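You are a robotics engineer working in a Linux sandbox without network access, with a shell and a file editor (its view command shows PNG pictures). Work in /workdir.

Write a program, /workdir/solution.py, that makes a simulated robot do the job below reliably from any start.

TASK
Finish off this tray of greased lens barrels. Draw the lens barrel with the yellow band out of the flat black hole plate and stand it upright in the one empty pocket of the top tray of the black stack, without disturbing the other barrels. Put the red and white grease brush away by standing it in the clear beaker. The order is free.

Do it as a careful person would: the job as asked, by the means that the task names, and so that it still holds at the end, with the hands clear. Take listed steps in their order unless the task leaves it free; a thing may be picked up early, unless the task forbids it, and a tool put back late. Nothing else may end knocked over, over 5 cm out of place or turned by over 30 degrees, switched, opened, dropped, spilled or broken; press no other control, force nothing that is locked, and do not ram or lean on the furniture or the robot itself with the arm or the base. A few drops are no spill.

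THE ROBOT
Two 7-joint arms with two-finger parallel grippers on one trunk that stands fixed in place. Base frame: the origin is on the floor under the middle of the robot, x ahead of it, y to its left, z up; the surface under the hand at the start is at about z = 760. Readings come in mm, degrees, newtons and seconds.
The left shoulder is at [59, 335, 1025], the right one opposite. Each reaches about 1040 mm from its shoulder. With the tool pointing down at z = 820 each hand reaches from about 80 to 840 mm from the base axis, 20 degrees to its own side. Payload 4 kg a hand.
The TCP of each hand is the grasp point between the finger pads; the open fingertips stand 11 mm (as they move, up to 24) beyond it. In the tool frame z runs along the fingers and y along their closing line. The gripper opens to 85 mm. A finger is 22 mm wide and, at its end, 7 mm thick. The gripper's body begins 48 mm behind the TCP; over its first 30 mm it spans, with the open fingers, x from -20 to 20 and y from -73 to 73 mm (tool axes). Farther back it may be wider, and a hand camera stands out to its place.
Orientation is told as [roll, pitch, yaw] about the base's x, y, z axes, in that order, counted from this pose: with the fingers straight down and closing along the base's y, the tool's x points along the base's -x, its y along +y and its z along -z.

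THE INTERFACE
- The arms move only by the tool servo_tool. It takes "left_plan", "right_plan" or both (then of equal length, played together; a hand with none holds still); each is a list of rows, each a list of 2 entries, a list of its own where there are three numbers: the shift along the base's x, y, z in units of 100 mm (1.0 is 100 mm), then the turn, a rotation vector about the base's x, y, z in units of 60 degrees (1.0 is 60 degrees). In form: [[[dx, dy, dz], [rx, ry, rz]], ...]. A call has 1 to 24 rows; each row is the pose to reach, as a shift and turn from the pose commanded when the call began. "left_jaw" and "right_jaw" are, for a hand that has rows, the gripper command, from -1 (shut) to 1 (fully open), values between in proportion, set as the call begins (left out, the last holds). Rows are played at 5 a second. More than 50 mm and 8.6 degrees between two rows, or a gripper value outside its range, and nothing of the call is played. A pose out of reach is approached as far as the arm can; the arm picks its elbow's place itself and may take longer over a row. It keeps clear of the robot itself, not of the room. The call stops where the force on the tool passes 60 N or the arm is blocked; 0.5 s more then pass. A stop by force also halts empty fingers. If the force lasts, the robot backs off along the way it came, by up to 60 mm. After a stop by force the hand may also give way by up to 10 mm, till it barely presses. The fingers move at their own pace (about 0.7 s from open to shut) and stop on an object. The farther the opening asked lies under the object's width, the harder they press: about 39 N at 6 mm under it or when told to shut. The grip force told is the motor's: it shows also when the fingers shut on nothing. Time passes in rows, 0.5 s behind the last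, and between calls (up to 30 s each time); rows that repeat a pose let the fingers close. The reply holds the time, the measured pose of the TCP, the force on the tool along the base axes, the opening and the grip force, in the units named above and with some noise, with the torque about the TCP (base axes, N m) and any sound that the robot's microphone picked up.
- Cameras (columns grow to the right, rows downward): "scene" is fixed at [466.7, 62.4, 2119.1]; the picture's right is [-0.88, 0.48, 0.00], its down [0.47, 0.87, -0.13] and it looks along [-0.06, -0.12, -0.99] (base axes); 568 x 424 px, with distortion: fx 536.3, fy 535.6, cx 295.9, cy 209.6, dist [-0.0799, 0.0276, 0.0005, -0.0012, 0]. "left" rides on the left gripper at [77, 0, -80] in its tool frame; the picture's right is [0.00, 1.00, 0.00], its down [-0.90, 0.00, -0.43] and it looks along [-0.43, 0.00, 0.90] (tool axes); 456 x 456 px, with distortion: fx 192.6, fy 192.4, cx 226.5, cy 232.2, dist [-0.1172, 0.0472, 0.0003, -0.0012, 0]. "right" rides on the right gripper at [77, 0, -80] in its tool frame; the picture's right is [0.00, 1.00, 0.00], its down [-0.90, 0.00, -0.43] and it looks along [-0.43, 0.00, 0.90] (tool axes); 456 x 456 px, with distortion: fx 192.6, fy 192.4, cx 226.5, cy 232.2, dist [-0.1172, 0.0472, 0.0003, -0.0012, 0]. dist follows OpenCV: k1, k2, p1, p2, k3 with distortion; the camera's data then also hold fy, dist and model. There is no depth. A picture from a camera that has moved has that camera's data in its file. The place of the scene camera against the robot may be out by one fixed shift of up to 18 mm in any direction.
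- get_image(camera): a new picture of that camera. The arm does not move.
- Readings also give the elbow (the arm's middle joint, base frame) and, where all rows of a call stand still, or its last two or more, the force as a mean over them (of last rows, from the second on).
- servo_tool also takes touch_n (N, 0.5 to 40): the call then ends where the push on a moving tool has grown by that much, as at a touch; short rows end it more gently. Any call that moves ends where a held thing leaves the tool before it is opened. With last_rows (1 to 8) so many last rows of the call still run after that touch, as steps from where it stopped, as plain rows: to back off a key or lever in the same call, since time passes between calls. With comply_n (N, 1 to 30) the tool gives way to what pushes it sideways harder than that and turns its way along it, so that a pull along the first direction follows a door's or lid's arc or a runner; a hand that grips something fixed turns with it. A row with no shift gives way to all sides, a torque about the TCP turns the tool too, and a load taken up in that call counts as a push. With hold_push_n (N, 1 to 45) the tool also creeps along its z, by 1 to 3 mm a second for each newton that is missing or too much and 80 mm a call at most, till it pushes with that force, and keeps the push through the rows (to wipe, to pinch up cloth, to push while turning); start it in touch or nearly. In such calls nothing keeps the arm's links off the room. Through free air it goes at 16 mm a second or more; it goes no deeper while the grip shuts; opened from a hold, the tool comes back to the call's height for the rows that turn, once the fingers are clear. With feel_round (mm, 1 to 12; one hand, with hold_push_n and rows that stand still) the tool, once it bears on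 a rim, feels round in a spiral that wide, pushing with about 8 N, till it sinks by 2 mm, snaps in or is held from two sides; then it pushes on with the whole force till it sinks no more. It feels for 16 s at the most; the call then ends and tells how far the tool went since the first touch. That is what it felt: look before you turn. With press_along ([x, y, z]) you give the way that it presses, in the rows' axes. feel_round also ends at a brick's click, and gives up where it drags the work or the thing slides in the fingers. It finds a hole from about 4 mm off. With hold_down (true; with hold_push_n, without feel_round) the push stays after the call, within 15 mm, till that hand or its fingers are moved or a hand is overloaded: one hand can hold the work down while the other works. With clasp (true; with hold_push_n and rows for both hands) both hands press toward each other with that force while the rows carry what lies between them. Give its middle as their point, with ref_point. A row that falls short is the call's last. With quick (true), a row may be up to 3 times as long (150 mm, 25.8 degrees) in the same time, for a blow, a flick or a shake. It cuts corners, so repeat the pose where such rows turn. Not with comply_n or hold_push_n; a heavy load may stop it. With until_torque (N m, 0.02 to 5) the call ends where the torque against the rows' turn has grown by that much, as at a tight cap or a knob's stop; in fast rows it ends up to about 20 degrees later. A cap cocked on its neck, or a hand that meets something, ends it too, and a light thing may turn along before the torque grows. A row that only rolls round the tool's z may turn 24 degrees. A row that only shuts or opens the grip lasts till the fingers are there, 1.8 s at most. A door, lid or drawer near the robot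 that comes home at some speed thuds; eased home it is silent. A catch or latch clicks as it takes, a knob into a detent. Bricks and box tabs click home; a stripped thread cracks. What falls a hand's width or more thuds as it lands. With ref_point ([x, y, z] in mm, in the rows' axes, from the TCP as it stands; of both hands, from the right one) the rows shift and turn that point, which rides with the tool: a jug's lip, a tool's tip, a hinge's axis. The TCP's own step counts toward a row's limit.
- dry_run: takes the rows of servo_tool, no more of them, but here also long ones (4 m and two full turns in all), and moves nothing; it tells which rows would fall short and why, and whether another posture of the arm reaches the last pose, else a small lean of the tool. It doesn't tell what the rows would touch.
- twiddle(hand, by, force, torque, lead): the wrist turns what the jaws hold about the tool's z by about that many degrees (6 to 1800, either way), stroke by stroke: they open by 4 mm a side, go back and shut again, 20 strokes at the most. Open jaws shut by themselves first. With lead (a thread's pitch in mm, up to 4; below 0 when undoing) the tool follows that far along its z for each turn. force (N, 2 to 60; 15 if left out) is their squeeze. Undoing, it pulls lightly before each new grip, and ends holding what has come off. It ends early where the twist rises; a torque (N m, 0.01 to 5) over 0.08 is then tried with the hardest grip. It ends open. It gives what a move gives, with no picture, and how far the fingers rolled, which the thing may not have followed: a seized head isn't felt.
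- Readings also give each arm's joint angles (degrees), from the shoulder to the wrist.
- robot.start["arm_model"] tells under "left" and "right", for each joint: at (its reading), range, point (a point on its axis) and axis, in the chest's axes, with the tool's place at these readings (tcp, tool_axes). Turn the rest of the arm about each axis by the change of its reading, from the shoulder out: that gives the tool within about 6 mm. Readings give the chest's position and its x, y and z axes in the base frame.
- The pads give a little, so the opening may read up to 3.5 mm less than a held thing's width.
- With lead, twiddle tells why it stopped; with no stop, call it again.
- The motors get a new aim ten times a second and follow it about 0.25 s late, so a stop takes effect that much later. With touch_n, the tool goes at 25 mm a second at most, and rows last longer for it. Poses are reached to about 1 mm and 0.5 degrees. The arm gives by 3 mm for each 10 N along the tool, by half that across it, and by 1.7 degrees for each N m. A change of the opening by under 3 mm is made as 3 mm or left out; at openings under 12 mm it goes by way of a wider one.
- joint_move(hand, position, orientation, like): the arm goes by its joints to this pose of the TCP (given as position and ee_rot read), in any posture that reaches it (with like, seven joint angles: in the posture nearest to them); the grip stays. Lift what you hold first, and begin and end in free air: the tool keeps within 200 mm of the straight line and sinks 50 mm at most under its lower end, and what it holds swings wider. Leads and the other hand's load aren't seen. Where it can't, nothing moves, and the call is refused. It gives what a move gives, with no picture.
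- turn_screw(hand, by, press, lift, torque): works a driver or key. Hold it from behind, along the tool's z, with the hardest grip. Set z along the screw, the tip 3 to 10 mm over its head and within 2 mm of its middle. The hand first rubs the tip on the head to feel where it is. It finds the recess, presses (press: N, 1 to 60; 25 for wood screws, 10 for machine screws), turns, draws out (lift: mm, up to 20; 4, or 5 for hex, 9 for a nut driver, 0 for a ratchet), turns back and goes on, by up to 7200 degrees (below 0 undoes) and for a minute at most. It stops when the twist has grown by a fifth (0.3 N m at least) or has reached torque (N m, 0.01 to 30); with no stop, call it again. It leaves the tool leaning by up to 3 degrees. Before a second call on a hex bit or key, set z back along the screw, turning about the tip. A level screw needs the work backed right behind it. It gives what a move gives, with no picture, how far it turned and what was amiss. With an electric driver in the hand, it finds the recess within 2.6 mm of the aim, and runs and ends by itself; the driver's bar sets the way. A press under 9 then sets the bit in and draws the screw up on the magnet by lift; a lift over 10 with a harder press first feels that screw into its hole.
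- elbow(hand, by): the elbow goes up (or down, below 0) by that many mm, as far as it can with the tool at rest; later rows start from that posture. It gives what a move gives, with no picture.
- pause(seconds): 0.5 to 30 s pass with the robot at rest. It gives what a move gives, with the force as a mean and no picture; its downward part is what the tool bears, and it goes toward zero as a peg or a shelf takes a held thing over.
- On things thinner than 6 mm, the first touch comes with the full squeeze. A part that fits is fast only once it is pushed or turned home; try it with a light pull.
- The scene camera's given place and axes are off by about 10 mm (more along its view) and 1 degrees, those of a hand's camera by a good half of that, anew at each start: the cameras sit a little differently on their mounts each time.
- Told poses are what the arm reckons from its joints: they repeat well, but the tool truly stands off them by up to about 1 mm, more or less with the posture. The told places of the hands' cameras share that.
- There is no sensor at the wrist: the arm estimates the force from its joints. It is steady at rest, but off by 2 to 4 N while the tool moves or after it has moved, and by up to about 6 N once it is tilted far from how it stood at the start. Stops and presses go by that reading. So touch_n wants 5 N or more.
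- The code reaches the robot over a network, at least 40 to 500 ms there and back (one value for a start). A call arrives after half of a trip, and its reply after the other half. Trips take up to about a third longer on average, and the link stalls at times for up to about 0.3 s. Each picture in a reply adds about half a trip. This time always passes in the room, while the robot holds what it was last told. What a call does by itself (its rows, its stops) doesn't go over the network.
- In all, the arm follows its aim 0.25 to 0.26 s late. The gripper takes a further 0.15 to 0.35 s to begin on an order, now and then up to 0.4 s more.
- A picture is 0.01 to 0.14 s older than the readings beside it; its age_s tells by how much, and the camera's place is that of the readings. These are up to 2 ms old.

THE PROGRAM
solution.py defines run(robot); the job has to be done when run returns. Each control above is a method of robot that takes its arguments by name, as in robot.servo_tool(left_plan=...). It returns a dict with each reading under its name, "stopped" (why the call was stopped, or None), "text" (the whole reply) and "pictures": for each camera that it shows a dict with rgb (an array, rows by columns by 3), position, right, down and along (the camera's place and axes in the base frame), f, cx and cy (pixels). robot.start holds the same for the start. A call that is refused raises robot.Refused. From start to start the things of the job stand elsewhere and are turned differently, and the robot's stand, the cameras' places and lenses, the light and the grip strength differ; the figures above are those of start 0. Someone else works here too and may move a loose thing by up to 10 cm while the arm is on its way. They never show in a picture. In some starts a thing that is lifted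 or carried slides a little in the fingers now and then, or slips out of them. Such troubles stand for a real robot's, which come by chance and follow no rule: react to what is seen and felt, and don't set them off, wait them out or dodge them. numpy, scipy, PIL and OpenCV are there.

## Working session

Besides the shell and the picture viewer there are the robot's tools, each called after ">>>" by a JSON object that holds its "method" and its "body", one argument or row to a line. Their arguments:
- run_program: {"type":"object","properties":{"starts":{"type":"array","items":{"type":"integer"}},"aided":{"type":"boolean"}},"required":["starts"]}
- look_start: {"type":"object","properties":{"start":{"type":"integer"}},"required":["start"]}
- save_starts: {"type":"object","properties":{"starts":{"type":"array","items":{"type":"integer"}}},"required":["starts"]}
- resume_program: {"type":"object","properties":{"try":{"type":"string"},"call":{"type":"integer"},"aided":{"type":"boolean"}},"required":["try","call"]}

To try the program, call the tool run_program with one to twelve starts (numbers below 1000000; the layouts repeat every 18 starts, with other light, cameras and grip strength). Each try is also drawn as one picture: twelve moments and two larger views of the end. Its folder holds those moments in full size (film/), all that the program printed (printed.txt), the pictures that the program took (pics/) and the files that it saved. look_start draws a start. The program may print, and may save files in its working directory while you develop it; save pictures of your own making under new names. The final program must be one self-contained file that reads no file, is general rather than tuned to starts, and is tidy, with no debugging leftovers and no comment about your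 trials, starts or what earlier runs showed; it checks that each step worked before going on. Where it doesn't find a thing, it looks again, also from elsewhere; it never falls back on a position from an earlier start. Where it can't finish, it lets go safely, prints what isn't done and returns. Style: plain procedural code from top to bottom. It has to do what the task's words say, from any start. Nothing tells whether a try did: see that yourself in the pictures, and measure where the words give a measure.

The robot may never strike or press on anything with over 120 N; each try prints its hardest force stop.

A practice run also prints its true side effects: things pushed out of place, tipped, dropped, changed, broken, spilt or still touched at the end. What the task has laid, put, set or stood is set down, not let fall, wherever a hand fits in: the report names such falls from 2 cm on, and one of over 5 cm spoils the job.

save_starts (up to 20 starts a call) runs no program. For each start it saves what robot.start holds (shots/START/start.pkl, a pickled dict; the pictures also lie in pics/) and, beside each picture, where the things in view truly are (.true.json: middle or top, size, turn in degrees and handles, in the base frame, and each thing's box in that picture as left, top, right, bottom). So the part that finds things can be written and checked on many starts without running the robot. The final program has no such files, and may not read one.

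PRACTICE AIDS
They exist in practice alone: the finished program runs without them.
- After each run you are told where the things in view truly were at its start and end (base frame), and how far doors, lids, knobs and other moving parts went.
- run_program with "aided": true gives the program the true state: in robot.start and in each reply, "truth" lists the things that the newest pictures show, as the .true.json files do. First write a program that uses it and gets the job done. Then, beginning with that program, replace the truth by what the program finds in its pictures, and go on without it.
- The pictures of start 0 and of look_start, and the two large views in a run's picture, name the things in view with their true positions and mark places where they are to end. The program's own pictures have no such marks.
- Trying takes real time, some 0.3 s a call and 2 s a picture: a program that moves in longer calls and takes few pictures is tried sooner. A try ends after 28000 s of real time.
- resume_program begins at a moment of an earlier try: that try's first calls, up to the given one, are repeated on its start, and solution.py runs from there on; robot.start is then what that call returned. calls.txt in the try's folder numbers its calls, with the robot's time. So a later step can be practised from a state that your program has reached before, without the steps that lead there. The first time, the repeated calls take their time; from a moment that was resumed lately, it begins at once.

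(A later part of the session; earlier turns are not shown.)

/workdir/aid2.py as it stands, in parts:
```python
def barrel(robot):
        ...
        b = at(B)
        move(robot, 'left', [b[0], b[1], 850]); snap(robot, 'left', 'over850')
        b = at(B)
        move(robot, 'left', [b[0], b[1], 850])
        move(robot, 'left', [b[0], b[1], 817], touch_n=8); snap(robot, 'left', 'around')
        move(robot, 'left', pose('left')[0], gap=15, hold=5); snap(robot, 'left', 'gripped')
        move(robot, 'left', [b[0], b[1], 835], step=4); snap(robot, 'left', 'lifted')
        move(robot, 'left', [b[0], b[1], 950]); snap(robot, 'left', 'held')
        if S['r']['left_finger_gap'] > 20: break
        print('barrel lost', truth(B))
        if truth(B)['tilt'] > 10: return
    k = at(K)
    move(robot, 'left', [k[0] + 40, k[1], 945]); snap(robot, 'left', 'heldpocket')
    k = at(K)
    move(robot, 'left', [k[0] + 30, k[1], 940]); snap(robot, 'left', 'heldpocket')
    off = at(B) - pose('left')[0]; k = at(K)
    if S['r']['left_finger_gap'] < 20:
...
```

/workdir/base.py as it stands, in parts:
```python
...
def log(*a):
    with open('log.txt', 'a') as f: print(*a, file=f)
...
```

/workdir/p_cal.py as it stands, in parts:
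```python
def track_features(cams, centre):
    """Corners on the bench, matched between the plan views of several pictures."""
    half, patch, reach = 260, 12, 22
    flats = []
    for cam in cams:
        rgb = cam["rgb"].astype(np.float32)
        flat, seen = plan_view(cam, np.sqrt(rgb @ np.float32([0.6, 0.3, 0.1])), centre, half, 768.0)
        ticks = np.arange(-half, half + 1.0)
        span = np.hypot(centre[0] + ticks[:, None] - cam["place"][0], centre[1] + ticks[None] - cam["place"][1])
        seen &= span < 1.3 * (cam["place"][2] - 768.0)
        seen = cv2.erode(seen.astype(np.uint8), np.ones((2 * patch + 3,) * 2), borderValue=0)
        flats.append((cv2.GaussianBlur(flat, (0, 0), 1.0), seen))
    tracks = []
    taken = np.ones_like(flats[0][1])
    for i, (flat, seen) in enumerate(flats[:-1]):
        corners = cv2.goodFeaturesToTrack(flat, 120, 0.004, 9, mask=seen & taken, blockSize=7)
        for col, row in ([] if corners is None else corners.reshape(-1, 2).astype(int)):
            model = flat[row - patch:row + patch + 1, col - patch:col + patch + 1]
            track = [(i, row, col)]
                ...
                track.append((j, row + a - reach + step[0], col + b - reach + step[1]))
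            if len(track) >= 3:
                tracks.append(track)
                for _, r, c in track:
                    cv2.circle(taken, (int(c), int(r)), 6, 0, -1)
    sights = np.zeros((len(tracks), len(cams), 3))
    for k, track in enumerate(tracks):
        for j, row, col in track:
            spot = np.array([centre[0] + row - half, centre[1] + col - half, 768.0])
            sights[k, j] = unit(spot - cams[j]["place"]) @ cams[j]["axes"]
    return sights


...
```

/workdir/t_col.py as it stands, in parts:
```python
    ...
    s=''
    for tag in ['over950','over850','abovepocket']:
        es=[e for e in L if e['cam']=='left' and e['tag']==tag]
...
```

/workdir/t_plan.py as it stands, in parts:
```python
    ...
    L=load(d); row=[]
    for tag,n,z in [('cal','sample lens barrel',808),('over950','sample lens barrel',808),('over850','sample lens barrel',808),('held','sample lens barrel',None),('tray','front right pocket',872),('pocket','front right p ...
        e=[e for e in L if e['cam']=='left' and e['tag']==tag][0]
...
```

```bash
cd /workdir && cat > p_cam.py <<'E'
def unit(v):
    v = np.asarray(v, float)
    return v / np.maximum(np.linalg.norm(v, axis=-1, keepdims=True), 1e-9)


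def heading(degrees):
    a = np.radians(degrees)
    return np.stack([np.cos(a), np.sin(a), np.zeros_like(a)], -1)


def bearing(v):
    return np.degrees(np.arctan2(v[1], v[0]))


def at_height(point, z):
    return np.array([point[0], point[1], z], float)


def camera(pic, mount=np.zeros(6)):
    """A picture with its colour maps and its pose, corrected by the mount's error (shift, turn)."""
    axes = Rotation.from_matrix(np.column_stack([pic["right"], pic["down"], pic["along"]])).as_matrix()
    r, g, b = cv2.split(np.asarray(pic["rgb"], np.float32))
    top = np.maximum(np.maximum(r, g), b)
    return {
        "pic": pic,
        "place": np.array(pic["position"], float) + axes @ mount[:3],
        "axes": axes @ Rotation.from_rotvec(mount[3:], degrees=True).as_matrix(),
        "lens": np.array([[pic["f"], 0, pic["cx"]], [0, pic["fy"], pic["cy"]], [0, 0, 1.0]]),
        "dist": np.array(pic["dist"], float),
        "light": np.log(0.3 * r + 0.45 * g + 0.25 * b + 12),
        "bright": np.sqrt(0.6 * r + 0.3 * g + 0.1 * b),
        "yellow": np.clip((np.minimum(r, g) - b - 2) / (top + 15) / 0.35, 0, 1),
        "red": np.clip((r - np.maximum(g, b) - 2 * np.maximum(g - b - 5, 0)) / (top + 15), 0, 1),
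        "white": np.clip(np.minimum(np.minimum(r, g), b) / 200, 0, 1),
        "glass": np.clip((b - 1.3 * np.maximum(r - b, 0) - 25) / 45, 0, 1),
        "dark": np.clip((90 - top) / 50, 0, 1),
    }


def project(cam, points):
    """Pixels of points in the base frame; points out of sight get (-99, -99)."""
    q = ((points - cam["place"]) @ cam["axes"]).astype(np.float32)
    depth = np.maximum(q[..., 2], 1e-3)
    x, y = q[..., 0] / depth, q[..., 1] / depth
    seen = (q[..., 2] > 1) & (x * x + y * y < 3.2)
    r2 = np.minimum(x * x + y * y, 3.2)
    k1, k2, p1, p2, k3 = cam["dist"].tolist()
    (fx, _, cx), (_, fy, cy), _ = cam["lens"].tolist()
    radial = 1 + r2 * (k1 + r2 * (k2 + r2 * k3))
    u = (x * radial + 2 * p1 * x * y + p2 * (r2 + 2 * x * x)) * fx + cx
    v = (y * radial + p1 * (r2 + 2 * y * y) + 2 * p2 * x * y) * fy + cy
    return np.where(seen[..., None], np.stack([u, v], -1), np.float32(-99))


def in_sight(pixels):
    """Whether pixels of a hand camera lie in the picture and clear of the fingers."""
    return (pixels[..., 0] > 1) & (pixels[..., 0] < 454) & (pixels[..., 1] > 1) & (pixels[..., 1] < FINGER_ROW)


def rays(cam, pixels):
    flat = cv2.undistortPointsIter(np.asarray(pixels, float).reshape(-1, 1, 2), cam["lens"], cam["dist"],
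                                   None, None, (cv2.TERM_CRITERIA_COUNT, 30, 0)).reshape(-1, 2)
    return unit(np.column_stack([flat, np.ones(len(flat))]) @ cam["axes"].T)


def sample(cam, colour, points):
    """A colour map at points of the base frame, which come as (n, m, 3)."""
    return cv2.remap(cam[colour], project(cam, points), None, cv2.INTER_LINEAR)


def plan_view(cam, colour, centre, half, step):
    """A colour map as seen from straight above on the level of centre; rows run along x."""
    ticks = np.arange(-half, half + step / 2, step)
    points = centre + np.stack(np.meshgrid(ticks, ticks, [0.0], indexing="ij"), -1)[:, :, 0]
    pixels = project(cam, points)
    return cv2.remap(cam[colour], pixels, None, cv2.INTER_LINEAR, borderMode=cv2.BORDER_REPLICATE), in_sight(pixels), points


def best_fit(score, start, spread, rounds=10, count=80):
    """The values near start that get the highest score, by a shrinking random search."""
    rng = np.random.default_rng(0)
    mean, spread = np.array(start, float), np.array(spread, float)
    for _ in range(rounds):
        noise = rng.normal(size=(count // 2, len(mean)))
        tries = mean + np.vstack([noise, -noise]) * spread
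        best = tries[np.argsort(-score(tries))[:count // 6]]
        mean, spread = best.mean(0), 0.4 * spread + 0.6 * best.std(0)
    return mean, score(mean[None])[0]
E
cat > p_head.py <<'E'
import cv2
import numpy as np
from scipy.optimize import least_squares
from scipy.spatial.transform import Rotation

UP = np.array([0.0, 0.0, 1.0])
FINGER_ROW = 252
TABLE, MAT = 760.0, 772.0
TRAY_TOP, POCKET_DEPTH, POCKET_RADIUS = 872.0, 18.0, 14.0
BARREL_HALF, BARREL_RADIUS, LENS_RADIUS, BAND_MIDDLE = 18.0, 12.0, 10.7, 7.0
BEAKER_RIM, BEAKER_RADIUS = 854.0, 34.5
E
python - <<'E'
s=open('/workdir/p_cal.py').read()
s=s.replace('''        rgb = cam["rgb"].astype(np.float32)
        flat, seen = plan_view(cam, np.sqrt(rgb @ np.float32([0.6, 0.3, 0.1])), centre, half, 768.0)
        ticks = np.arange(-half, half + 1.0)
        span = np.hypot(centre[0] + ticks[:, None] - cam["place"][0], centre[1] + ticks[None] - cam["place"][1])
        seen &= span < 1.3 * (cam["place"][2] - 768.0)
''','''        flat, seen, points = plan_view(cam, "bright", centre, half, 1.0)
        seen &= unit(cam["place"] - points)[..., 2] > 0.6
''').replace("spot = np.array([centre[0] + row - half, centre[1] + col - half, 768.0])","spot = centre + [row - half, col - half, 0]")
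open('/workdir/p_cal.py','w').write(s)
E
cat > dev.py <<'E'
import pickle,glob,sys,time
for f in ['p_head','p_cam','p_cal']+sorted(g[:-3] for g in glob.glob('p_see*.py')): exec(open(f+'.py').read())
np.set_printoptions(precision=1,suppress=True,linewidth=200)
DOWN=np.diag([-1.,1,-1])
def load(d): return pickle.load(open(d+'/log.pkl','rb'))
def tru(e,n):
    t=[t for t in e['truth'] or [] if t['name']==n]
    return t[0] if t else None
def tat(e,n):
    t=tru(e,n); return None if t is None else np.array(t.get('centre',t.get('top')),float)
def mk(e,mount=None): return camera(e['pic'],np.zeros(6) if mount is None else mount)
def tool(e):
    st=e['state'];h=e['cam'];return np.array(st[h+'_position']),Rotation.from_euler('xyz',st[h+'_ee_rot'],degrees=True).as_matrix()@DOWN
def pick(L,cam,*tags): return [e for e in L if e['cam']==cam and e['tag'] in tags]
RUNS=sorted(glob.glob('runs/00[67]_*'))
try: M=pickle.load(open('mounts.pkl','rb'))
except Exception: M={}
E
cat > p_see1.py <<'E'
def barrel_surface():
    """Even samples of a barrel about its middle, axis z: colour, level, weight, points, normals, area."""
    parts = []
    for colour, level, weight, low, high, radius, count in [
            ("yellow", 0.4, 2.0, 2.0, 12.0, BARREL_RADIUS, 170),
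            ("dark", 0.6, 0.7, 12.5, 17.5, BARREL_RADIUS - 0.5, 60),
            ("dark", 0.75, 0.5, -16.0, 1.0, BARREL_RADIUS - 1.0, 90),
            ("glass", 0.5, 1.2, BARREL_HALF, BARREL_HALF, LENS_RADIUS, 110)]:
        share = (np.arange(count) + 0.5) / count
        out = heading(137.508 * np.arange(count))
        if high > low:
            points, normals, area = radius * out + np.outer(low + share * (high - low), UP), out, 2 * radius * (high - low)
        else:
            points, normals, area = radius * np.sqrt(share)[:, None] * out + high * UP, np.tile(UP, (count, 1)), radius ** 2
        parts.append((colour, level, weight, points, normals, area / count / 100))
    return parts


BARREL_SURFACE = barrel_surface()


def barrel_match(cams, centres, axes):
    """For each pose: how well the barrel's parts show their colours, and how much of each is seen."""
    axes = unit(axes)
    side = unit(np.cross(axes, [0.58, 0.57, -0.58]))
    frames = np.stack([side, np.cross(axes, side), axes], 1)
    shown = np.zeros((len(centres), len(BARREL_SURFACE)))
    area = shown + 1e-9
    for cam in cams:
        sight = np.einsum("nab,nb->na", frames, unit(cam["place"] - centres))
        for i, (colour, _, _, points, normals, patch) in enumerate(BARREL_SURFACE):
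            facing = np.maximum(sight @ normals.T, 0) * patch
            shown[:, i] += (facing * sample(cam, colour, centres[:, None] + points @ frames)).sum(1)
            area[:, i] += facing.sum(1)
    return shown / area, area / len(cams)


def barrel_score(cams, centres, axes):
    shown, area = barrel_match(cams, centres, axes)
    level, weight = np.array([part[1:3] for part in BARREL_SURFACE]).T
    return ((shown - level) * weight * area).sum(1)
E
cat > t_bar.py <<'E'
exec(open('dev.py').read())
B='sample lens barrel'
for d in RUNS:
    L=load(d); s=''
    for tags,free in [(('cal',),1),(('over950',),0),(('over850',),0),(('around',),0),(('over850','around'),1)]:
        es=pick(L,'left',*tags)[:5 if tags[0]=='cal' else len(tags)]; cams=[mk(e,M[d,'left']) for e in es]; p=tat(es[0],B)
        t=time.time()
        c,sc=best_fit(lambda q:barrel_score(cams,q,np.tile(UP,(len(q),1))),p+[2,-2,0],[2,2,2*free])
        s+=f' {c-p} {sc:.2f} |'
    es=pick(L,'left','cal'); cams=[mk(e,M[d,'left']) for e in es]; p=tat(es[0],B)
    t=time.time()
    c,sc=best_fit(lambda q:barrel_score(cams,q[:,:3],q[:,3:]),np.r_[p+[2,-2,0],.1,0,1],[2,2,2,.1,.1,0])
    print(d[9:].ljust(9),s,c[:3]-p,np.degrees(c[3:5]),barrel_match(cams,c[None,:3],c[None,3:])[0]*10,'%.2f'%(time.time()-t))
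E
python t_bar.py
```

```text
start12    [-1.   0.7 -0.3] 0.74 | [-2.1  1.4  0. ] 0.56 | [-1.   0.7  0. ] 0.90 | [-0.6  0.4  0. ] 0.94 | [ 0.3  0.4 -2. ] 0.92 | [ 0.1 -0.5 -0.1] [-4.3  4.2] [[6.8 6.2 8.  9.8]] 0.07
start14    [ 0.1  0.3 -0.6] 0.72 | [-0.8  0.5  0. ] 0.63 | [-0.2 -0.1  0. ] 0.87 | [0.2 0.1 0. ] 0.94 | [ 0.8  0.  -1.2] 0.90 | [ 0.1 -1.6 -0.2] [-0.1  6.7] [[7.1 6.8 8.2 9.4]] 0.07
start15    [-0.7  1.6 -0.4] 0.78 | [-1.5  1.6  0. ] 0.58 | [-0.6  1.1  0. ] 0.89 | [-0.1  1.   0. ] 0.96 | [ 0.5  0.8 -1.5] 0.92 | [-0.2  0.2 -0.2] [-2.3  4.7] [[6.8 6.7 8.8 9.8]] 0.07
start2     [-0.6  0.1 -0.4] 0.74 | [-1.9  0.2  0. ] 0.61 | [-0.6 -0.1  0. ] 0.94 | [-0.3  0.   0. ] 0.97 | [ 1.1 -0.  -2.5] 0.96 | [-0.4 -1.5 -0.2] [-0.8  5.5] [[7.3 5.9 8.1 9.5]] 0.07
start5     [-0.6  0.2 -0.3] 0.71 | [-1.5  0.5  0. ] 0.61 | [-0.8  0.3  0. ] 0.82 | [-0.7 -0.   0. ] 0.90 | [ 0.9  0.1 -2.3] 0.87 | [ 0.1 -1.5 -0. ] [-3.1  5.8] [[6.8 6.9 8.5 9.4]] 0.07
start7     [-0.5  1.4 -0.4] 0.75 | [-1.3  1.8  0. ] 0.60 | [-0.4  1.   0. ] 0.90 | [0.2 1.1 0. ] 0.98 | [ 0.6  0.9 -1.1] 0.94 | [ 0.1  0.2 -0.3] [-2.2  4.7] [[7.2 5.6 7.6 9.7]] 0.07
start100   [-0.  -0.   0.2] 0.68 | [-0.5  0.2  0. ] 0.60 | [0.2 0.2 0. ] 0.89 | [0.8 0.1 0. ] 0.94 | [ 1.1  0.1 -0.9] 0.90 | [ 0.4 -2.1  0.7] [-2.   7.5] [[6.9 7.9 8.8 9. ]] 0.07
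start1009  [-0.3  0.2 -0.1] 0.73 | [-0.8  0.4  0. ] 0.63 | [ 0.2 -0.   0. ] 0.93 | [ 0.6 -0.   0. ] 1.01 | [ 1.2 -0.  -1.2] 0.97 | [-0.5 -1.7  0.2] [0.5 6.6] [[7.3 6.7 8.7 9.3]] 0.08
start201   [-0.1  0.1 -1. ] 0.77 | [-1.2  0.   0. ] 0.61 | [-0.3  0.1  0. ] 0.95 | [0.  0.3 0. ] 0.99 | [ 1.3  0.1 -2.5] 0.98 | [-0.7 -1.4 -0.8] [1.8 5.9] [[7.6 6.6 8.6 9.5]] 0.07
start302   [-0.6 -0.2 -1. ] 0.74 | [-2.1  0.3  0. ] 0.58 | [-1.   0.1  0. ] 0.86 | [-1.  -0.2  0. ] 0.97 | [ 0.6 -0.  -2.9] 0.93 | [-0.1 -1.3 -1. ] [-1.9  4.1] [[7.1 3.8 7.3 9.8]] 0.07
start403   [-0.7 -0.8 -0.5] 0.77 | [-1.7 -1.   0. ] 0.56 | [-0.7 -0.5  0. ] 0.96 | [-0.5 -0.4  0. ] 1.00 | [ 0.8 -0.7 -2. ] 0.99 | [-0.3 -1.9 -0.5] [-1.3  4.7] [[7.3 4.5 7.7 9.9]] 0.07
start504   [-0.2 -0.2 -0.5] 0.80 | [-0.8 -0.3  0. ] 0.63 | [ 0.2 -0.1  0. ] 0.95 | [ 0.7 -0.1  0. ] 0.99 | [ 1.8 -0.1 -2. ] 0.98 | [ 0.1 -1.1 -0.5] [-1.2  3.6] [[7.3 6.8 8.2 9.7]] 0.07
start605   [-0.9  1.5 -1.3] 0.74 | [-1.7  1.7  0. ] 0.61 | [-1.2  0.7  0. ] 0.94 | [-1.2  1.   0. ] 0.99 | [ 0.7  0.9 -2.9] 0.98 | [-1.2 -0.2 -1.1] [0.9 5.7] [[7.4 5.4 7.8 9.5]] 0.07
start706   [-0.3 -0.1 -1.5] 0.73 | [-1.2 -0.3  0. ] 0.61 | [-0.8  0.1  0. ] 0.83 | [-0.6 -0.2  0. ] 0.85 | [ 0.9 -0.1 -3.2] 0.86 | [-0.4 -1.5 -1.2] [-0.3  5.1] [[6.9 7.3 8.3 9.4]] 0.07
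start807   [-0.2  0.9 -0.9] 0.75 | [-1.8  1.9  0. ] 0.56 | [-0.6  0.9  0. ] 0.90 | [-0.2  1.   0. ] 0.95 | [ 0.5  0.8 -1.6] 0.93 | [-0.1 -0.2 -0.7] [-0.8  4.7] [[6.9 5.7 8.1 9.7]] 0.07
start908   [-0.1 -0.5 -0.5] 0.68 | [-1.1 -0.   0. ] 0.63 | [-0.6 -0.4  0. ] 0.84 | [-0.2 -0.3  0. ] 0.81 | [ 1.  -0.2 -2.4] 0.84 | [-0.3 -2.4 -0.4] [0.5 7.4] [[7.1 7.6 8.8 8.9]] 0.07
```

```bash
cd /workdir && cat > t_hand.py <<'E'
exec(open('dev.py').read())
B='sample lens barrel'
for d in RUNS:
    L=load(d); s=''; ref=None
    for e in pick(L,'left','gripped','lifted','held','heldpocket','abovepocket','seated'):
        if e['state']['left_finger_gap']<20: continue
        cam=mk(e,M[d,'left']); p,R=tool(e)
        def sc(q):
            ax=np.column_stack([np.sin(np.radians(q[:,3])),0*q[:,3],-np.cos(np.radians(q[:,3]))])
            return barrel_score([cam],p+(q[:,:3]-12*ax)@R.T,ax@R.T)
        q,v=best_fit(sc,[0,0,15,0],[2,1,2,5],rounds=12)
        if e['tag']=='gripped': ref=q; s+=f'ref{q} '; continue
        t=tru(e,B)
        s+=f"{q-ref}"+(f"T{t['tilt']}{R.T@(tat(e,B)-p)}" if t and t['tilt']>1 else '')
    print(d[9:].ljust(9),s.replace('  ',' '))
E
python t_hand.py
```

```text
start12   ref[-1.  0.5 18. -1.7] [-0.4 0.2 0.7 2.1][-0.3 0.  0.3 2. ][-0.1 0.1 0.2 1. ][-0.3 -0.1 0.3 -2.4][-0.4 -0.  0.3 -2.6][-0.2 0.1 0.2 0.1]
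start14   ref[-1.9 0. 18. -2. ] [-0.4 0.2 0.4 1.7][-0.3 0.5 -0.3 2.2][ 0.1 0. -0. -1.2][ 0.6 -0. -0.5 -3.2][ 0.1 0.2 -0.1 -3.6][-0.3 -0.1 0.2 -2.6]
start15   ref[-1.5 0. 18.1 -3.4] [-1.  0.3 0.7 2.2][-0.2 0.2 0.2 1.1][-0.9 0.4 0.9 -0. ][ 0.1 -0.2 -0.4 -1.2][-0.1 0.2 0. -2. ][-0.2 -0.1 0.1 -0.6]
start2    ref[-1.8 -0.3 18.1 -3.8] [-0.5 0.2 0.2 2.9][-0.4 -0.3 0.7 -0. ][-0.4 -0.3 0.5 1.3][-0. -0.2 0.4 -2.7][ 0.7 0.1 -0. -2.6][-0.2 -0.3 0. -1.3]
start5    ref[-2.2 0.3 19.3 -3.2] [ 0.4 0.2 -0.1 2.2][-0.1 -0.1 -0.1 1.9][-0.3 -1. -0.2 0.9][ 0.7 -0.9 -0.2 -2.8][ 0.3 -0.6 -0.3 -2.5][ 0.4 -0.3 -0.8 -1.8]
start7    ref[-2.2 -0.3 17.6 -3.7] [-0.4 0.1 -0.1 2.7][-0.4 0.4 0.1 2.5][-0.3 -0.1 -0.1 1.7][ 0.2 0.1 -0.4 -1.2][ 0.1 -0.2 -0.2 -1.4][-0.1 -0. -0.2 -0.9]
start100  ref[-2.6 -0.1 16.9 -2.3] [-0.2 -0.2 1.2 1.7][-0. -0.3 1.1 1. ][-0.6 -1.  0.9 0.9][ 0.2 -0.5 0.8 -2.4][ 0.2 -0.6 0.9 -2.2][-0. -0.4 0.3 0.3]
start1009 ref[-2.  0. 17.7 -5.2] [-0.5 -0.1 0.7 4.8][-0.1 0.3 0.8 1.3][-0.5 -0.6 0.8 -0.1][ 0.6 0.2 0. -2. ][ 0.5 0.2 0.1 -2.1][ 0.1 -0.  0.1 -1.2]
start201  ref[-1.7 -0.1 18.1 -3.5] [-0.3 -0.2 0.7 2.4][-0.  0.  1.2 0.9][-0.2 -1.1 1.1 -0.1][ 0.2 -0.5 0.3 -3. ][ 0.3 -0.6 0.2 -2.7][-0.1 -0.4 0.7 -1.7]
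start302  ref[-0.9 -0.2 19. -3.9] [-0.2 0.2 0.2 3.5][-0.2 -0.2 0.3 1.5][-0.4 -0.4 0.5 -1.9][ 0. -0.4 0.2 -2.4][-0.3 -0.3 0. -2.9][ 0. -0.2 -0.5 -1.5]
start403  ref[-2.1 -0.7 18.2 -3. ] [-0.2 -0. -0.  2.5][ 0.3 0.3 -0.6 0.3][-0.7 -0.3 -0.  0.8][ 0.2 -0.1 0.1 -1.7][ 0.5 -0.1 -0.9 -2.6][ 0.2 -0.1 -0.6 -0.5]
start504  ref[-1.9 0.1 16.7 -3. ] [-0.8 0.1 1.1 1.5][-0.7 -0.1 1.3 1.5][-0.8 -0.7 1.1 1.2][ 0. -0. 0. -1.][-0.6 -0.4 1. -0.5][ 0. -0.1 -0. -1.5]
start605  ref[-1.1 0.3 19.2 -6.3] [-0.  0.4 0.1 5.3][0.1 0.3 0.1 2.7][ 0. -0.1 0.2 0.4][ 0.3 -0.3 -0.2 -1.8][ 0.2 -0.2 0.1 -1.4][-0. -0.1 0.2 -0.3]
start706  ref[-1.8 -0.3 19.5 -2.8] ref[-2.3 -0.1 18.4 -2.2] [-0.5 0.2 0.5 1.4][-0.3 -0.1 0.1 1. ][-0.2 -0.3 0.1 0.5][ 0.2 -0. -0.2 -0.9][ 0.1 -0.1 -0.1 -0.9][-0.1 -0.1 0.1 -0.2]
start807  ref[-1.8 0.6 18.9 -2.9] [0. 0.2 0.1 2.8][ 0.  0.2 -0.3 3.1][-0.5 -0.7 0.7 1.2][-0.8 -0.1 0.3 -1.4][ 0.1 -0.  0.3 -2.5][-0.1 -0.5 0.5 -1.7]
start908  ref[-1.9 -0.2 17.8 -4.3] [-0.3 0.5 0.1 4.2][-0.2 0.3 0.5 4.5]
```

```bash
cd /workdir && cat > p_see2.py <<'E'
# A ring to look for: colour map, radius, step to either side, weights inside / on / outside, faint contrast.
LENS = ("glass", LENS_RADIUS, 1.8, (1, 0, -1), 0.3)
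HOLE = ("red", 10.5, 2.5, (1, 0, -1), 0.1)
POCKET = ("light", POCKET_RADIUS, 1.6, (-1, 0, 1), 0.12)
RIM = ("light", BEAKER_RADIUS, 3.0, (0.5, -1, 0.5), 0.04)


def ring_votes(cams, ring, centre, half, step):
    """How well the pictures show a level ring about each point of a square, and those points."""
    colour, radius, reach, weights, faint = ring
    edge = int(np.ceil((radius + reach) / step)) + 1
    size = 2 * int(half / step) + 1
    votes, count = np.zeros((2, size, size), np.float32)
    for cam in cams:
        flat, seen, points = plan_view(cam, colour, centre, (size // 2 + edge) * step, step)
        for way in heading(np.arange(0, 360, 10)):
            contrast = 0
            for r, weight in zip((radius - reach, radius, radius + reach), weights):
                row, col = edge + np.round(way[:2] * r / step).astype(int)
                contrast = contrast + weight * flat[row:row + size, col:col + size]
            valid = seen[row:row + size, col:col + size]
            votes += valid * contrast / (np.abs(contrast) + faint)
            count += valid
    return votes / np.maximum(count, 30 * min(len(cams), 2)), points[edge:-edge, edge:-edge]


def find_rings(cams, ring, centre, half, least):
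    """The middles of all such rings on the level of centre, the clearest first."""
    votes, points = ring_votes(cams, ring, centre, half, 1.25)
    peaks = (votes >= cv2.dilate(votes, np.ones((15, 15)))) & (votes > least)
    return points[peaks][np.argsort(-votes[peaks])]


def measure_ring(cams, ring, near, half=4.0):
    """The exact middle of the ring near a point, and how clear it is."""
    votes, points = ring_votes(cams, ring, near, half, 0.4)
    weight = np.maximum(votes - votes.max() + 0.05, 0)
    return (points * weight[..., None]).sum((0, 1)) / weight.sum(), votes.max()
E
cat > t_ring.py <<'E'
exec(open('dev.py').read())
for d in RUNS:
    L=load(d); s=''
    K=[tat(e,'front right pocket') for e in L if tat(e,'front right pocket') is not None][0]; k=at_height(K,872)
    for tag in ['tray','pocket','heldpocket']:
        es=pick(L,'left',tag)[:1]
        if not es: continue
        cams=[mk(e,M[d,'left']) for e in es]
        p,v=measure_ring(cams,POCKET,k+[1,1,0]); s+=f' {(p-k)[:2]}{v:.2f}'
    es=pick(L,'left','tray','pocket'); cams=[mk(e,M[d,'left']) for e in es]
    T=np.array([t['centre'] for t in es[0]['truth'] if t['name'].endswith('lens barrel') and t['centre'][2]>860])+[0,0,18]
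    t=time.time()
    votes,points=ring_votes(cams[:1],LENS,at_height(k+[60,70,0],890),220,1.25)
    peaks=(votes>=cv2.dilate(votes,np.ones((15,15))))
    vs=np.sort(votes[peaks])[::-1]
    s+=f' lens {vs[0]:.2f} {vs[18]:.2f} {vs[19]:.2f} t{time.time()-t:.2f}'
    T=T[np.linalg.norm(T-k,axis=1)<80]
    for z in (888,890):
      s+=f' {np.mean([measure_ring(cams[1:],LENS,at_height(q,z))[0]-q for q in T],0)[:2]}'
    be=at_height([tat(e,'beaker') for e in L if tat(e,'beaker') is not None][0],854)
    for h,tag in [('right','beaker'),('right','heldbeaker'),('left','leftbeaker')]:
      for e in pick(L,h,tag):
        cams=[mk(e,M[d,h])]
        votes,points=ring_votes(cams,RIM,be,250,1.25)
        near=np.linalg.norm(points-be,axis=2)<12
        s+=f' |{votes[near].max():.2f} {votes[~near].max():.2f}'
    s+=f' {measure_ring([mk(e,M[d,"right"]) for e in pick(L,"right","beaker")],RIM,be,6)[0]-be}'
    print(d[9:].ljust(9),s)
E
python t_ring.py
```

```text
start12    [-0.6  0.8]0.85 [-1.1  0.7]0.88 [-0.9  0.6]0.88 lens 0.65 0.36 0.35 t0.02 [-0.5  0.5] [-1.3  0.2] |0.80 0.46 |0.58 0.42 |0.76 0.36 |0.50 0.49 |0.55 0.38 [0.1 1.8 0. ]
start14    [-0.1 -0.2]0.86 [ 0.1 -0.1]0.88 [-0.1 -0.3]0.89 lens 0.73 0.51 0.40 t0.02 [1.  0.6] [0.2 0.1] |0.63 0.44 |0.42 0.42 |0.73 0.40 |0.36 0.37 |0.57 0.40 [ 1.6  0.4 -0. ]
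start15    [-0.4  1.1]0.84 [-0.4  1. ]0.87 [-0.4  1.1]0.88 lens 0.65 0.39 0.37 t0.01 [-0.3  0.9] [-1.1  0.7] |0.65 0.45 |0.64 0.44 |0.73 0.44 |0.41 0.44 |0.51 0.39 [-0.9  0.2 -0. ]
start2     [-0.6 -0.5]0.84 [-0.5 -0.4]0.88 [-0.7 -0.5]0.88 lens 0.67 0.38 0.37 t0.02 [-0.8 -0.4] [-1.7 -0.8] |0.64 0.35 |0.49 0.40 |0.60 0.36 |0.33 0.44 |0.56 0.40 [1.6 0.9 0. ]
start5     [-0.5 -0.3]0.85 [-0.6 -0.3]0.87 [-0.8 -0.3]0.88 lens 0.71 0.45 0.40 t0.02 [-0.7  0.1] [-1.6 -0.4] |0.62 0.45 |0.56 0.41 |0.78 0.53 |0.37 0.47 |0.50 0.40 [-0.6 -0.7  0. ]
start7     [-0.9  0.7]0.85 [-0.7  0.9]0.89 [-0.5  0.6]0.89 lens 0.65 0.38 0.36 t0.02 [-0.4  1.1] [-1.2  0.7] |0.57 0.38 |0.54 0.31 |0.65 0.37 |0.33 0.36 |0.53 0.37 [0.8 0.5 0. ]
start100   [ 0.2 -0.5]0.85 [ 0.1 -0.2]0.88 [-0.  -0.2]0.88 lens 0.73 0.58 0.52 t0.02 [0.7 0.1] [-0.1 -0.3] |0.65 0.46 |0.57 0.42 |0.80 0.48 |0.38 0.47 |0.44 0.39 [-1.8  0.2 -0. ]
start1009  [ 0.5 -0.5]0.83 [0.2 0.1]0.89 [ 0.3 -0.2]0.89 lens 0.73 0.54 0.52 t0.01 [0.5 0.1] [-0.4 -0.3] |0.62 0.46 |0.51 0.41 |0.75 0.49 |0.34 0.49 |0.46 0.36 [ 0.5  0.6 -0. ]
start201   [-0.1 -0.1]0.84 [ 0.  -0.1]0.89 [-0.2 -0. ]0.89 lens 0.74 0.54 0.53 t0.02 [ 0.5 -0.1] [-0.4 -0.5] |0.64 0.41 |0.54 0.44 |0.71 0.39 |0.41 0.40 |0.48 0.36 [0.1 1.1 0. ]
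start302   [-0.7 -0.4]0.80 [-0.5 -0.3]0.87 [-0.5 -0.3]0.87 lens 0.63 0.39 0.38 t0.02 [-0.4 -0.6] [-1.1 -1. ] |0.56 0.42 |0.45 0.37 |0.74 0.35 |0.36 0.42 |0.34 0.40 [-0.   0.7 -0. ]
start403   [-0.6 -1.2]0.80 [-0.2 -0.8]0.89 [-0.2 -0.6]0.89 lens 0.69 0.40 0.37 t0.02 [-0.4 -0.8] [-1.3 -1.1] |0.63 0.44 |0.45 0.36 |0.68 0.33 |0.35 0.37 [ 0.3 -1.3  0. ]
start504   [ 0.6 -0.6]0.80 [-0.  -0.5]0.89 [ 0.3 -0.3]0.89 lens 0.71 0.48 0.45 t0.01 [-0.4 -0.2] [-1.3 -0.8] |0.61 0.54 |0.48 0.41 |0.71 0.41 |0.35 0.53 |0.51 0.34 [-0.8  1.2 -0. ]
start605   [-1.   0.9]0.84 [-0.9  0.4]0.89 [-0.9  0.5]0.88 lens 0.71 0.51 0.49 t0.02 [-0.7  0.4] [-1.6 -0.1] |0.57 0.40 |0.52 0.40 |0.68 0.46 |0.34 0.47 |0.35 0.35 [-0.3  1.2 -0. ]
start706   [ 0.1 -0.3]0.85 [ 0.2 -0.2]0.89 [-0.1 -0.4]0.89 lens 0.75 0.54 0.52 t0.02 [ 0.5 -0.1] [-0.4 -0.6] |0.66 0.50 |0.51 0.44 |0.77 0.42 |0.47 0.43 |0.51 0.43 [0.3 0.2 0. ]
start807   [-0.2  0.3]0.81 [-0.4  0.7]0.87 [-0.3  0.6]0.88 lens 0.68 0.36 0.35 t0.01 [-0.4  0.5] [-1.1  0.2] |0.67 0.47 |0.56 0.41 |0.74 0.49 |0.33 0.50 |0.34 0.35 [0.2 0.2 0. ]
start908   [-0.2 -1. ]0.83 [-0.2 -0.6]0.88 [-0.6 -1.1]0.87 lens 0.72 0.59 0.57 t0.01 [ 0.3 -0.4] [-0.6 -0.9] |0.58 0.45 |0.55 0.47 |0.78 0.51 |0.33 0.47 |0.36 0.34 [0.4 0.8 0. ]
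```

```bash
cd /workdir && cat > t_ring2.py <<'E'
exec(open('dev.py').read())
def rv(cams, colour, radius, sigma, faint, order, centre, half, step, sign=1):
    edge=int(np.ceil(radius/step))+2
    t=np.arange(-edge,edge+1)*step; X,Y=np.meshgrid(t,t,indexing='ij'); ang=np.arctan2(Y,X)
    ring=np.maximum(1-np.abs(np.hypot(X,Y)-radius)/step,0); ring/=ring.sum()
    votes=count=0
    for cam in cams:
        flat,seen,points=plan_view(cam,colour,centre,(int(half/step)+edge)*step,step)
        flat=cv2.GaussianBlur(flat,(0,0),sigma/step)
        gx,gy=np.gradient(flat,step)
        if order==1: a,b=-sign*gx,-sign*gy; noise=faint
        else:
            (xx,xy),yy=np.gradient(gx,step),np.gradient(gy,step,axis=1)
            a,b=(xx-yy)*(xx+yy>0),2*xy*(xx+yy>0); noise=faint+KG*np.hypot(gx,gy)
        size=seen/(np.hypot(a,b)+noise)
        votes=votes+cv2.filter2D(a*size,-1,ring*np.cos(order*ang))+cv2.filter2D(b*size,-1,ring*np.sin(order*ang))
        count=count+cv2.filter2D(seen*1.0,-1,ring)
    return (votes/np.maximum(count,0.85*min(len(cams),2)))[edge:-edge,edge:-edge],points[edge:-edge,edge:-edge]
D=[]
for d in RUNS:
    L=load(d)
    be=at_height([tat(e,'beaker') for e in L if tat(e,'beaker') is not None][0],854)
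    K=[tat(e,'front right pocket') for e in L if tat(e,'front right pocket') is not None][0]
    e=pick(L,'left','tray')[0]
    T=np.array([t['centre'] for t in e['truth'] if t['name'].endswith('lens barrel') and t['centre'][2]>860])
    S=pickle.load(open(d+'/start.pkl','rb'))
    D.append((be,[mk(e,M[d,'right']) for e in pick(L,'right','beaker')]+[mk(pick(L,'left','leftbeaker')[0],M[d,'left'])] if pick(L,'left','leftbeaker') else None,K,T,mk(e,M[d,'left']),mk(pick(L,'left','pocket')[0],M[d,'left'])))
np.set_printoptions(precision=2)
for sigma,faint,KG,rad,z in [(1.2,.004,0,34.5,854),(1.2,.004,.3,34.5,854),(1.2,.002,.3,34.5,854),(1.6,.002,.3,34.5,854),(0.9,.004,.3,34.5,854),(1.2,.002,.3,35,854),(1.2,.002,.3,34,854),(1.2,.002,.6,34.5,854)]:
    r=[]
    for be,cams,*_ in D:
        if cams is None: continue
        row=[]
        for cs in ([cams[0]],[cams[1]],[cams[2]],cams[:2]):
            votes,points=rv(cs,'light',rad,sigma,faint,2,at_height(be,z),250,1.25)
            near=np.linalg.norm(points-be,axis=2)<12
            row+=[votes[near].max(),votes[~near].max()]
        r.append(row)
    r=np.array(r); print(sigma,faint,KG,rad,'min true',r[:,::2].min(0),'mean',r[:,::2].mean(0),'max false',r[:,1::2].max(0),'margin',(r[:,::2]-r[:,1::2]).min(0))
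for col,sigma,faint,rad in [('glass',1,.03,10.7),('glass',1,.03,11.5),('glass',1,.03,12.3),('light',1,.03,10.7),('light',1,.03,11.5),('light',1.5,.03,11.5),('light',1.5,.03,12.5),('glass',1.5,.02,11.5)]:
    r=[]
    for be,_,K,T,c1,c2 in D:
        votes,points=rv([c1],col,rad,sigma,faint,1,at_height(K+[60,70,0],889),220,1.25)
        peaks=(votes>=cv2.dilate(votes,np.ones((15,15))))
        vs=np.sort(votes[peaks])[::-1]; r.append([vs[0],vs[9],vs[18],vs[19],vs[22]])
    print(col,sigma,faint,rad,np.mean(r,0),np.min(r,0),np.max(r,0))
out=[]
for be,_,K,T,c1,c2 in D[::2]:
    c1['rgb']=c1['pic']['rgb']; im,_,_=plan_view(c1,'rgb',at_height(K+[60,70,0],889),170,0.8)
    out.append((255*(im/255.)**0.6).astype(np.uint8)[:,:,::-1])
cv2.imwrite('v/a.png',np.vstack([np.hstack(out[:4]),np.hstack(out[4:])]))
E
python t_ring2.py
```

```text
1.2 0.004 0 34.5 min true [0.57 0.52 0.36 0.54] mean [0.61 0.59 0.51 0.58] max false [0.35 0.38 0.38 0.26] margin [0.22 0.18 0.02 0.3 ]
1.2 0.004 0.3 34.5 min true [0.41 0.41 0.26 0.41] mean [0.45 0.47 0.39 0.44] max false [0.25 0.25 0.29 0.18] margin [0.17 0.19 0.02 0.24]
1.2 0.002 0.3 34.5 min true [0.44 0.42 0.28 0.42] mean [0.47 0.48 0.41 0.46] max false [0.27 0.26 0.32 0.2 ] margin [0.18 0.19 0.01 0.25]
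1.6 0.002 0.3 34.5 min true [0.42 0.43 0.29 0.41] mean [0.46 0.49 0.42 0.45] max false [0.27 0.26 0.31 0.19] margin [0.18 0.21 0.01 0.24]
0.9 0.004 0.3 34.5 min true [0.42 0.4  0.26 0.41] mean [0.46 0.46 0.39 0.45] max false [0.26 0.25 0.3  0.18] margin [0.18 0.18 0.02 0.25]
1.2 0.002 0.3 35 min true [0.38 0.4  0.3  0.4 ] mean [0.43 0.5  0.41 0.45] max false [0.26 0.25 0.33 0.18] margin [0.14 0.18 0.01 0.23]
1.2 0.002 0.3 34 min true [0.43 0.4  0.28 0.4 ] mean [0.49 0.44 0.4  0.43] max false [0.31 0.29 0.32 0.2 ] margin [0.14 0.15 0.   0.22]
1.2 0.002 0.6 34.5 min true [0.35 0.35 0.23 0.35] mean [0.39 0.41 0.35 0.38] max false [0.22 0.21 0.26 0.16] margin [ 0.15  0.17 -0.    0.21]
glass 1 0.03 10.7 [0.85 0.76 0.59 0.56 0.5 ] [0.81 0.69 0.47 0.45 0.43] [0.88 0.82 0.71 0.7  0.64]
glass 1 0.03 11.5 [0.88 0.79 0.53 0.49 0.44] [0.86 0.72 0.46 0.44 0.39] [0.89 0.85 0.6  0.59 0.5 ]
glass 1 0.03 12.3 [0.87 0.8  0.45 0.44 0.4 ] [0.85 0.75 0.4  0.39 0.37] [0.88 0.84 0.53 0.52 0.44]
light 1 0.03 10.7 [0.87 0.84 0.53 0.51 0.47] [0.85 0.81 0.45 0.44 0.41] [0.9  0.86 0.64 0.59 0.54]
light 1 0.03 11.5 [0.89 0.86 0.46 0.45 0.42] [0.88 0.84 0.41 0.39 0.38] [0.91 0.88 0.53 0.5  0.48]
light 1.5 0.03 11.5 [0.88 0.85 0.47 0.45 0.42] [0.86 0.82 0.41 0.4  0.38] [0.89 0.86 0.52 0.51 0.49]
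light 1.5 0.03 12.5 [0.86 0.83 0.43 0.42 0.38] [0.85 0.81 0.38 0.38 0.35] [0.87 0.84 0.48 0.46 0.42]
glass 1.5 0.02 11.5 [0.9  0.83 0.58 0.54 0.49] [0.89 0.77 0.48 0.48 0.45] [0.91 0.88 0.66 0.65 0.55]
```

View /workdir/v/a.png

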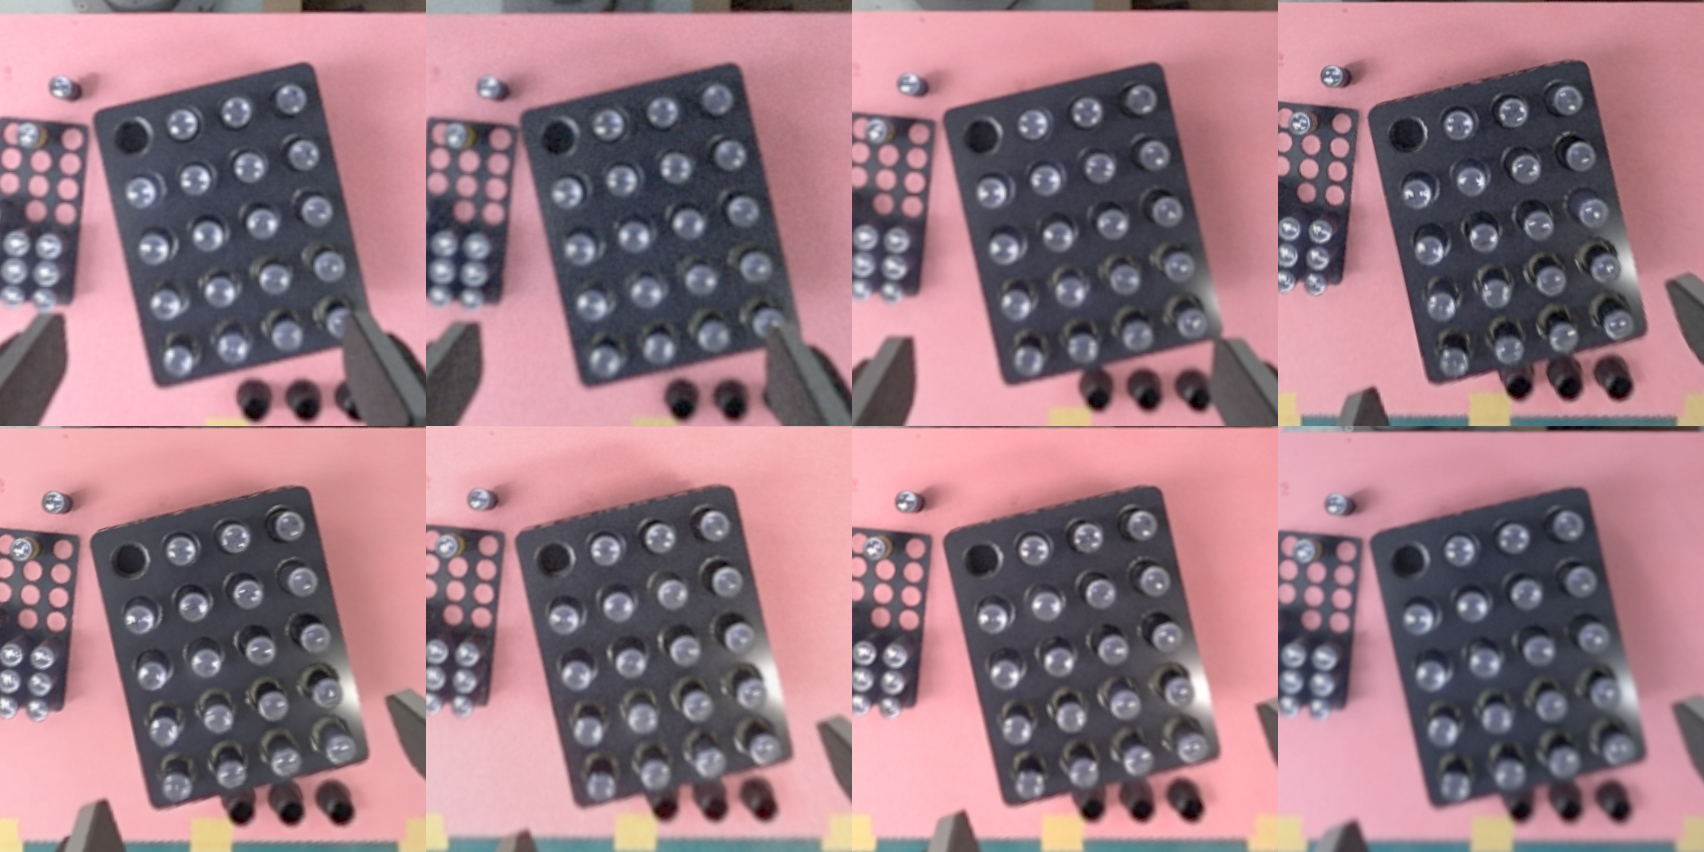

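```bash
cd /workdir && cat > p_see2.py <<'E'
# A ring to look for: its colour map, its radius, its kind and the contrast that counts as faint.
LENS = ("light", 11.3, "light disc", 0.03)
HOLE = ("red", 10.5, "light disc", 0.01)
POCKET = ("light", POCKET_RADIUS - 0.3, "dark disc", 0.015)
RIM = ("light", BEAKER_RADIUS, "dark line", 0.004)


def ring_votes(cams, ring, centre, half, step):
    """How well the pictures show a level ring about each point of a square, and those points."""
    colour, radius, kind, faint = ring
    edge = int(radius / step) + 3
    x, y = np.mgrid[-edge:edge + 1, -edge:edge + 1] * step
    line = np.maximum(1 - np.abs(np.hypot(x, y) - radius) / step, 0)
    line /= line.sum()
    angle = np.arctan2(y, x) * (2 if kind == "dark line" else 1)
    votes = count = 0
    for cam in cams:
        flat, seen, points = plan_view(cam, colour, centre, (int(half / step) + edge) * step, step)
        a, b = np.gradient(cv2.GaussianBlur(flat, (0, 0), 1.2 / step), step)
        if kind == "dark line":
            (xx, xy), yy = np.gradient(a, step), np.gradient(b, step, axis=1)
            a, b = (xx - yy) * (xx + yy > 0), 2 * xy * (xx + yy > 0)
        weight = seen * (-1 if kind == "light disc" else 1) / (np.hypot(a, b) + faint)
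        votes = votes + cv2.filter2D(a * weight, -1, line * np.cos(angle)) + cv2.filter2D(b * weight, -1, line * np.sin(angle))
        count = count + cv2.filter2D(seen * 1.0, -1, line)
    inner = np.s_[edge:-edge, edge:-edge]
    return votes[inner] / np.maximum(count[inner], 0.85 * min(len(cams), 2)), points[inner]


def find_rings(cams, ring, centre, half, least):
    """The middles of all such rings on the level of centre, the clearest first."""
    votes, points = ring_votes(cams, ring, centre, half, 1.25)
    peaks = (votes >= cv2.dilate(votes, np.ones((19, 19)))) & (votes > least)
    return points[peaks][np.argsort(-votes[peaks])]


def measure_ring(cams, ring, near):
    """The exact middle of the ring near a point, and how clear it is."""
    votes, points = ring_votes(cams, ring, near, 6.0, 0.4)
    weight = np.maximum(votes - votes.max() + 0.08, 0)
    return (points * weight[..., None]).sum((0, 1)) / weight.sum(), votes.max()
E
cat > t_ring.py <<'E'
exec(open('dev.py').read())
np.set_printoptions(precision=2)
def tops(cams,ring,c,half,n):
    votes,points=ring_votes(cams,ring,c,half,1.25)
    peaks=(votes>=cv2.dilate(votes,np.ones((19,19))))
    o=np.argsort(-votes[peaks]); return votes[peaks][o][n],points[peaks][o]
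for d in RUNS:
    L=load(d); s=''
    S=pickle.load(open(d+'/start.pkl','rb'))
    K=[tat(e,'front right pocket') for e in L if tat(e,'front right pocket') is not None][0]; k=at_height(K,872)
    for tag in ['tray','pocket','heldpocket']:
        es=pick(L,'left',tag)[:1]
        if not es: continue
        cams=[mk(e,M[d,'left']) for e in es]
        p,v=measure_ring(cams,POCKET,k+[1,1,0]); s+=f' {(p-k)[:2].round(1)}{v:.2f}'
    st=camera(S['pictures']['left'])
    for cams in ([st],[mk(e,M[d,'left']) for e in pick(L,'left','tray')],[mk(e,M[d,'left']) for e in pick(L,'left','tray','cal')]):
        v,p=tops(cams,POCKET,k,300,[0,1]); s+=f' pocket{v}{np.linalg.norm(p[0]-k):.0f}'
    b=at_height(tat(L[0],'sample lens barrel'),775)
    v,p=tops([st],HOLE,b,300,[0,4,9,12]); s+=f' holes{v}{(np.median(p[:6],0)-b)[:2].round()}'
    print(d[9:].ljust(9),s)
E
python t_ring.py
```

```text
start12    [-0.4  0.6]0.92 [-1.1  0.6]0.94 [-0.9  0.5]0.94 pocket[0.9  0.68]8 pocket[0.91 0.74]0 pocket[0.91 0.52]1 holes[0.69 0.59 0.52 0.43][50. -4.]
start14    [-0.  -0.4]0.93 [-0.1 -0.3]0.94 [-0.2 -0.5]0.94 pocket[0.9  0.64]7 pocket[0.92 0.72]0 pocket[0.91 0.51]1 holes[0.71 0.64 0.54 0.44][51.  7.]
start15    [-0.1  0.7]0.92 [-0.4  0.9]0.93 [-0.5  1. ]0.93 pocket[0.89 0.68]9 pocket[0.91 0.74]1 pocket[0.9  0.58]0 holes[0.7  0.58 0.53 0.41][ 44. -11.]
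start2     [-0.4 -0.8]0.92 [-0.5 -0.5]0.94 [-0.7 -0.6]0.94 pocket[0.89 0.66]6 pocket[0.91 0.74]1 pocket[0.91 0.61]1 holes[0.66 0.54 0.48 0.42][ 47. -22.]
start5     [-0.3 -0.6]0.92 [-0.7 -0.5]0.93 [-0.9 -0.5]0.94 pocket[0.6  0.59]235 pocket[0.91 0.7 ]1 pocket[0.9  0.47]1 holes[0.5  0.43 0.33 0.3 ][-27. -49.]
start7     [-0.6  0.4]0.92 [-0.8  0.8]0.94 [-0.5  0.4]0.94 pocket[0.69 0.69]128 pocket[0.91 0.7 ]0 pocket[0.91 0.48]0 holes[0.65 0.51 0.41 0.38][ 26. -30.]
start100   [-0.2 -0.5]0.91 [-0.  -0.4]0.94 [-0.1 -0.3]0.94 pocket[0.92 0.69]13 pocket[0.9  0.65]1 pocket[0.92 0.55]1 holes[0.73 0.68 0.64 0.43][ 39. -19.]
start1009  [-0.  -0.3]0.90 [ 0.1 -0.1]0.94 [ 0.1 -0.4]0.94 pocket[0.91 0.71]7 pocket[0.89 0.71]0 pocket[0.91 0.54]0 holes[0.7  0.61 0.54 0.46][ 61. -11.]
start201   [-0.4 -0.1]0.91 [-0.  -0.3]0.94 [-0.2 -0.2]0.94 pocket[0.91 0.71]7 pocket[0.9  0.66]0 pocket[0.89 0.63]2 holes[0.73 0.69 0.62 0.45][38. -8.]
start302   [-0.5 -0.7]0.89 [-0.4 -0.5]0.93 [-0.5 -0.4]0.93 pocket[0.87 0.67]5 pocket[0.88 0.66]1 pocket[0.88 0.58]2 holes[0.6  0.48 0.45 0.44][39. -8.]
start403   [-0.8 -1.1]0.87 [-0.1 -0.9]0.94 [-0.3 -0.7]0.94 pocket[0.64 0.64]284 pocket[0.87 0.67]2 pocket[0.89 0.6 ]2 holes[0.59 0.49 0.45 0.43][18. 12.]
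start504   [ 0.1 -0.4]0.87 [-0.  -0.7]0.94 [ 0.3 -0.4]0.94 pocket[0.92 0.72]11 pocket[0.86 0.68]1 pocket[0.9  0.55]1 holes[0.73 0.69 0.59 0.42][52. -2.]
start605   [-1.   0.8]0.91 [-0.9  0.3]0.94 [-0.9  0.4]0.94 pocket[0.91 0.71]2 pocket[0.9  0.66]2 pocket[0.86 0.6 ]2 holes[0.63 0.56 0.5  0.44][ 30. -21.]
start706   [-0.1 -0.1]0.92 [ 0.1 -0.4]0.94 [-0.1 -0.7]0.94 pocket[0.64 0.63]147 pocket[0.91 0.66]0 pocket[0.9  0.57]1 holes[0.61 0.46 0.36 0.32][-12. -23.]
start807   [-0.2  0. ]0.90 [-0.4  0.5]0.93 [-0.3  0.4]0.94 pocket[0.9  0.77]7 pocket[0.9 0.7]0 pocket[0.89 0.51]1 holes[0.66 0.63 0.5  0.4 ][ 39. -14.]
start908   [-0.3 -1. ]0.91 [-0.2 -0.8]0.94 [-0.6 -1.2]0.94 pocket[0.92 0.71]4 pocket[0.9  0.67]1 pocket[0.9  0.57]2 holes[0.71 0.68 0.56 0.43][38. -3.]
```

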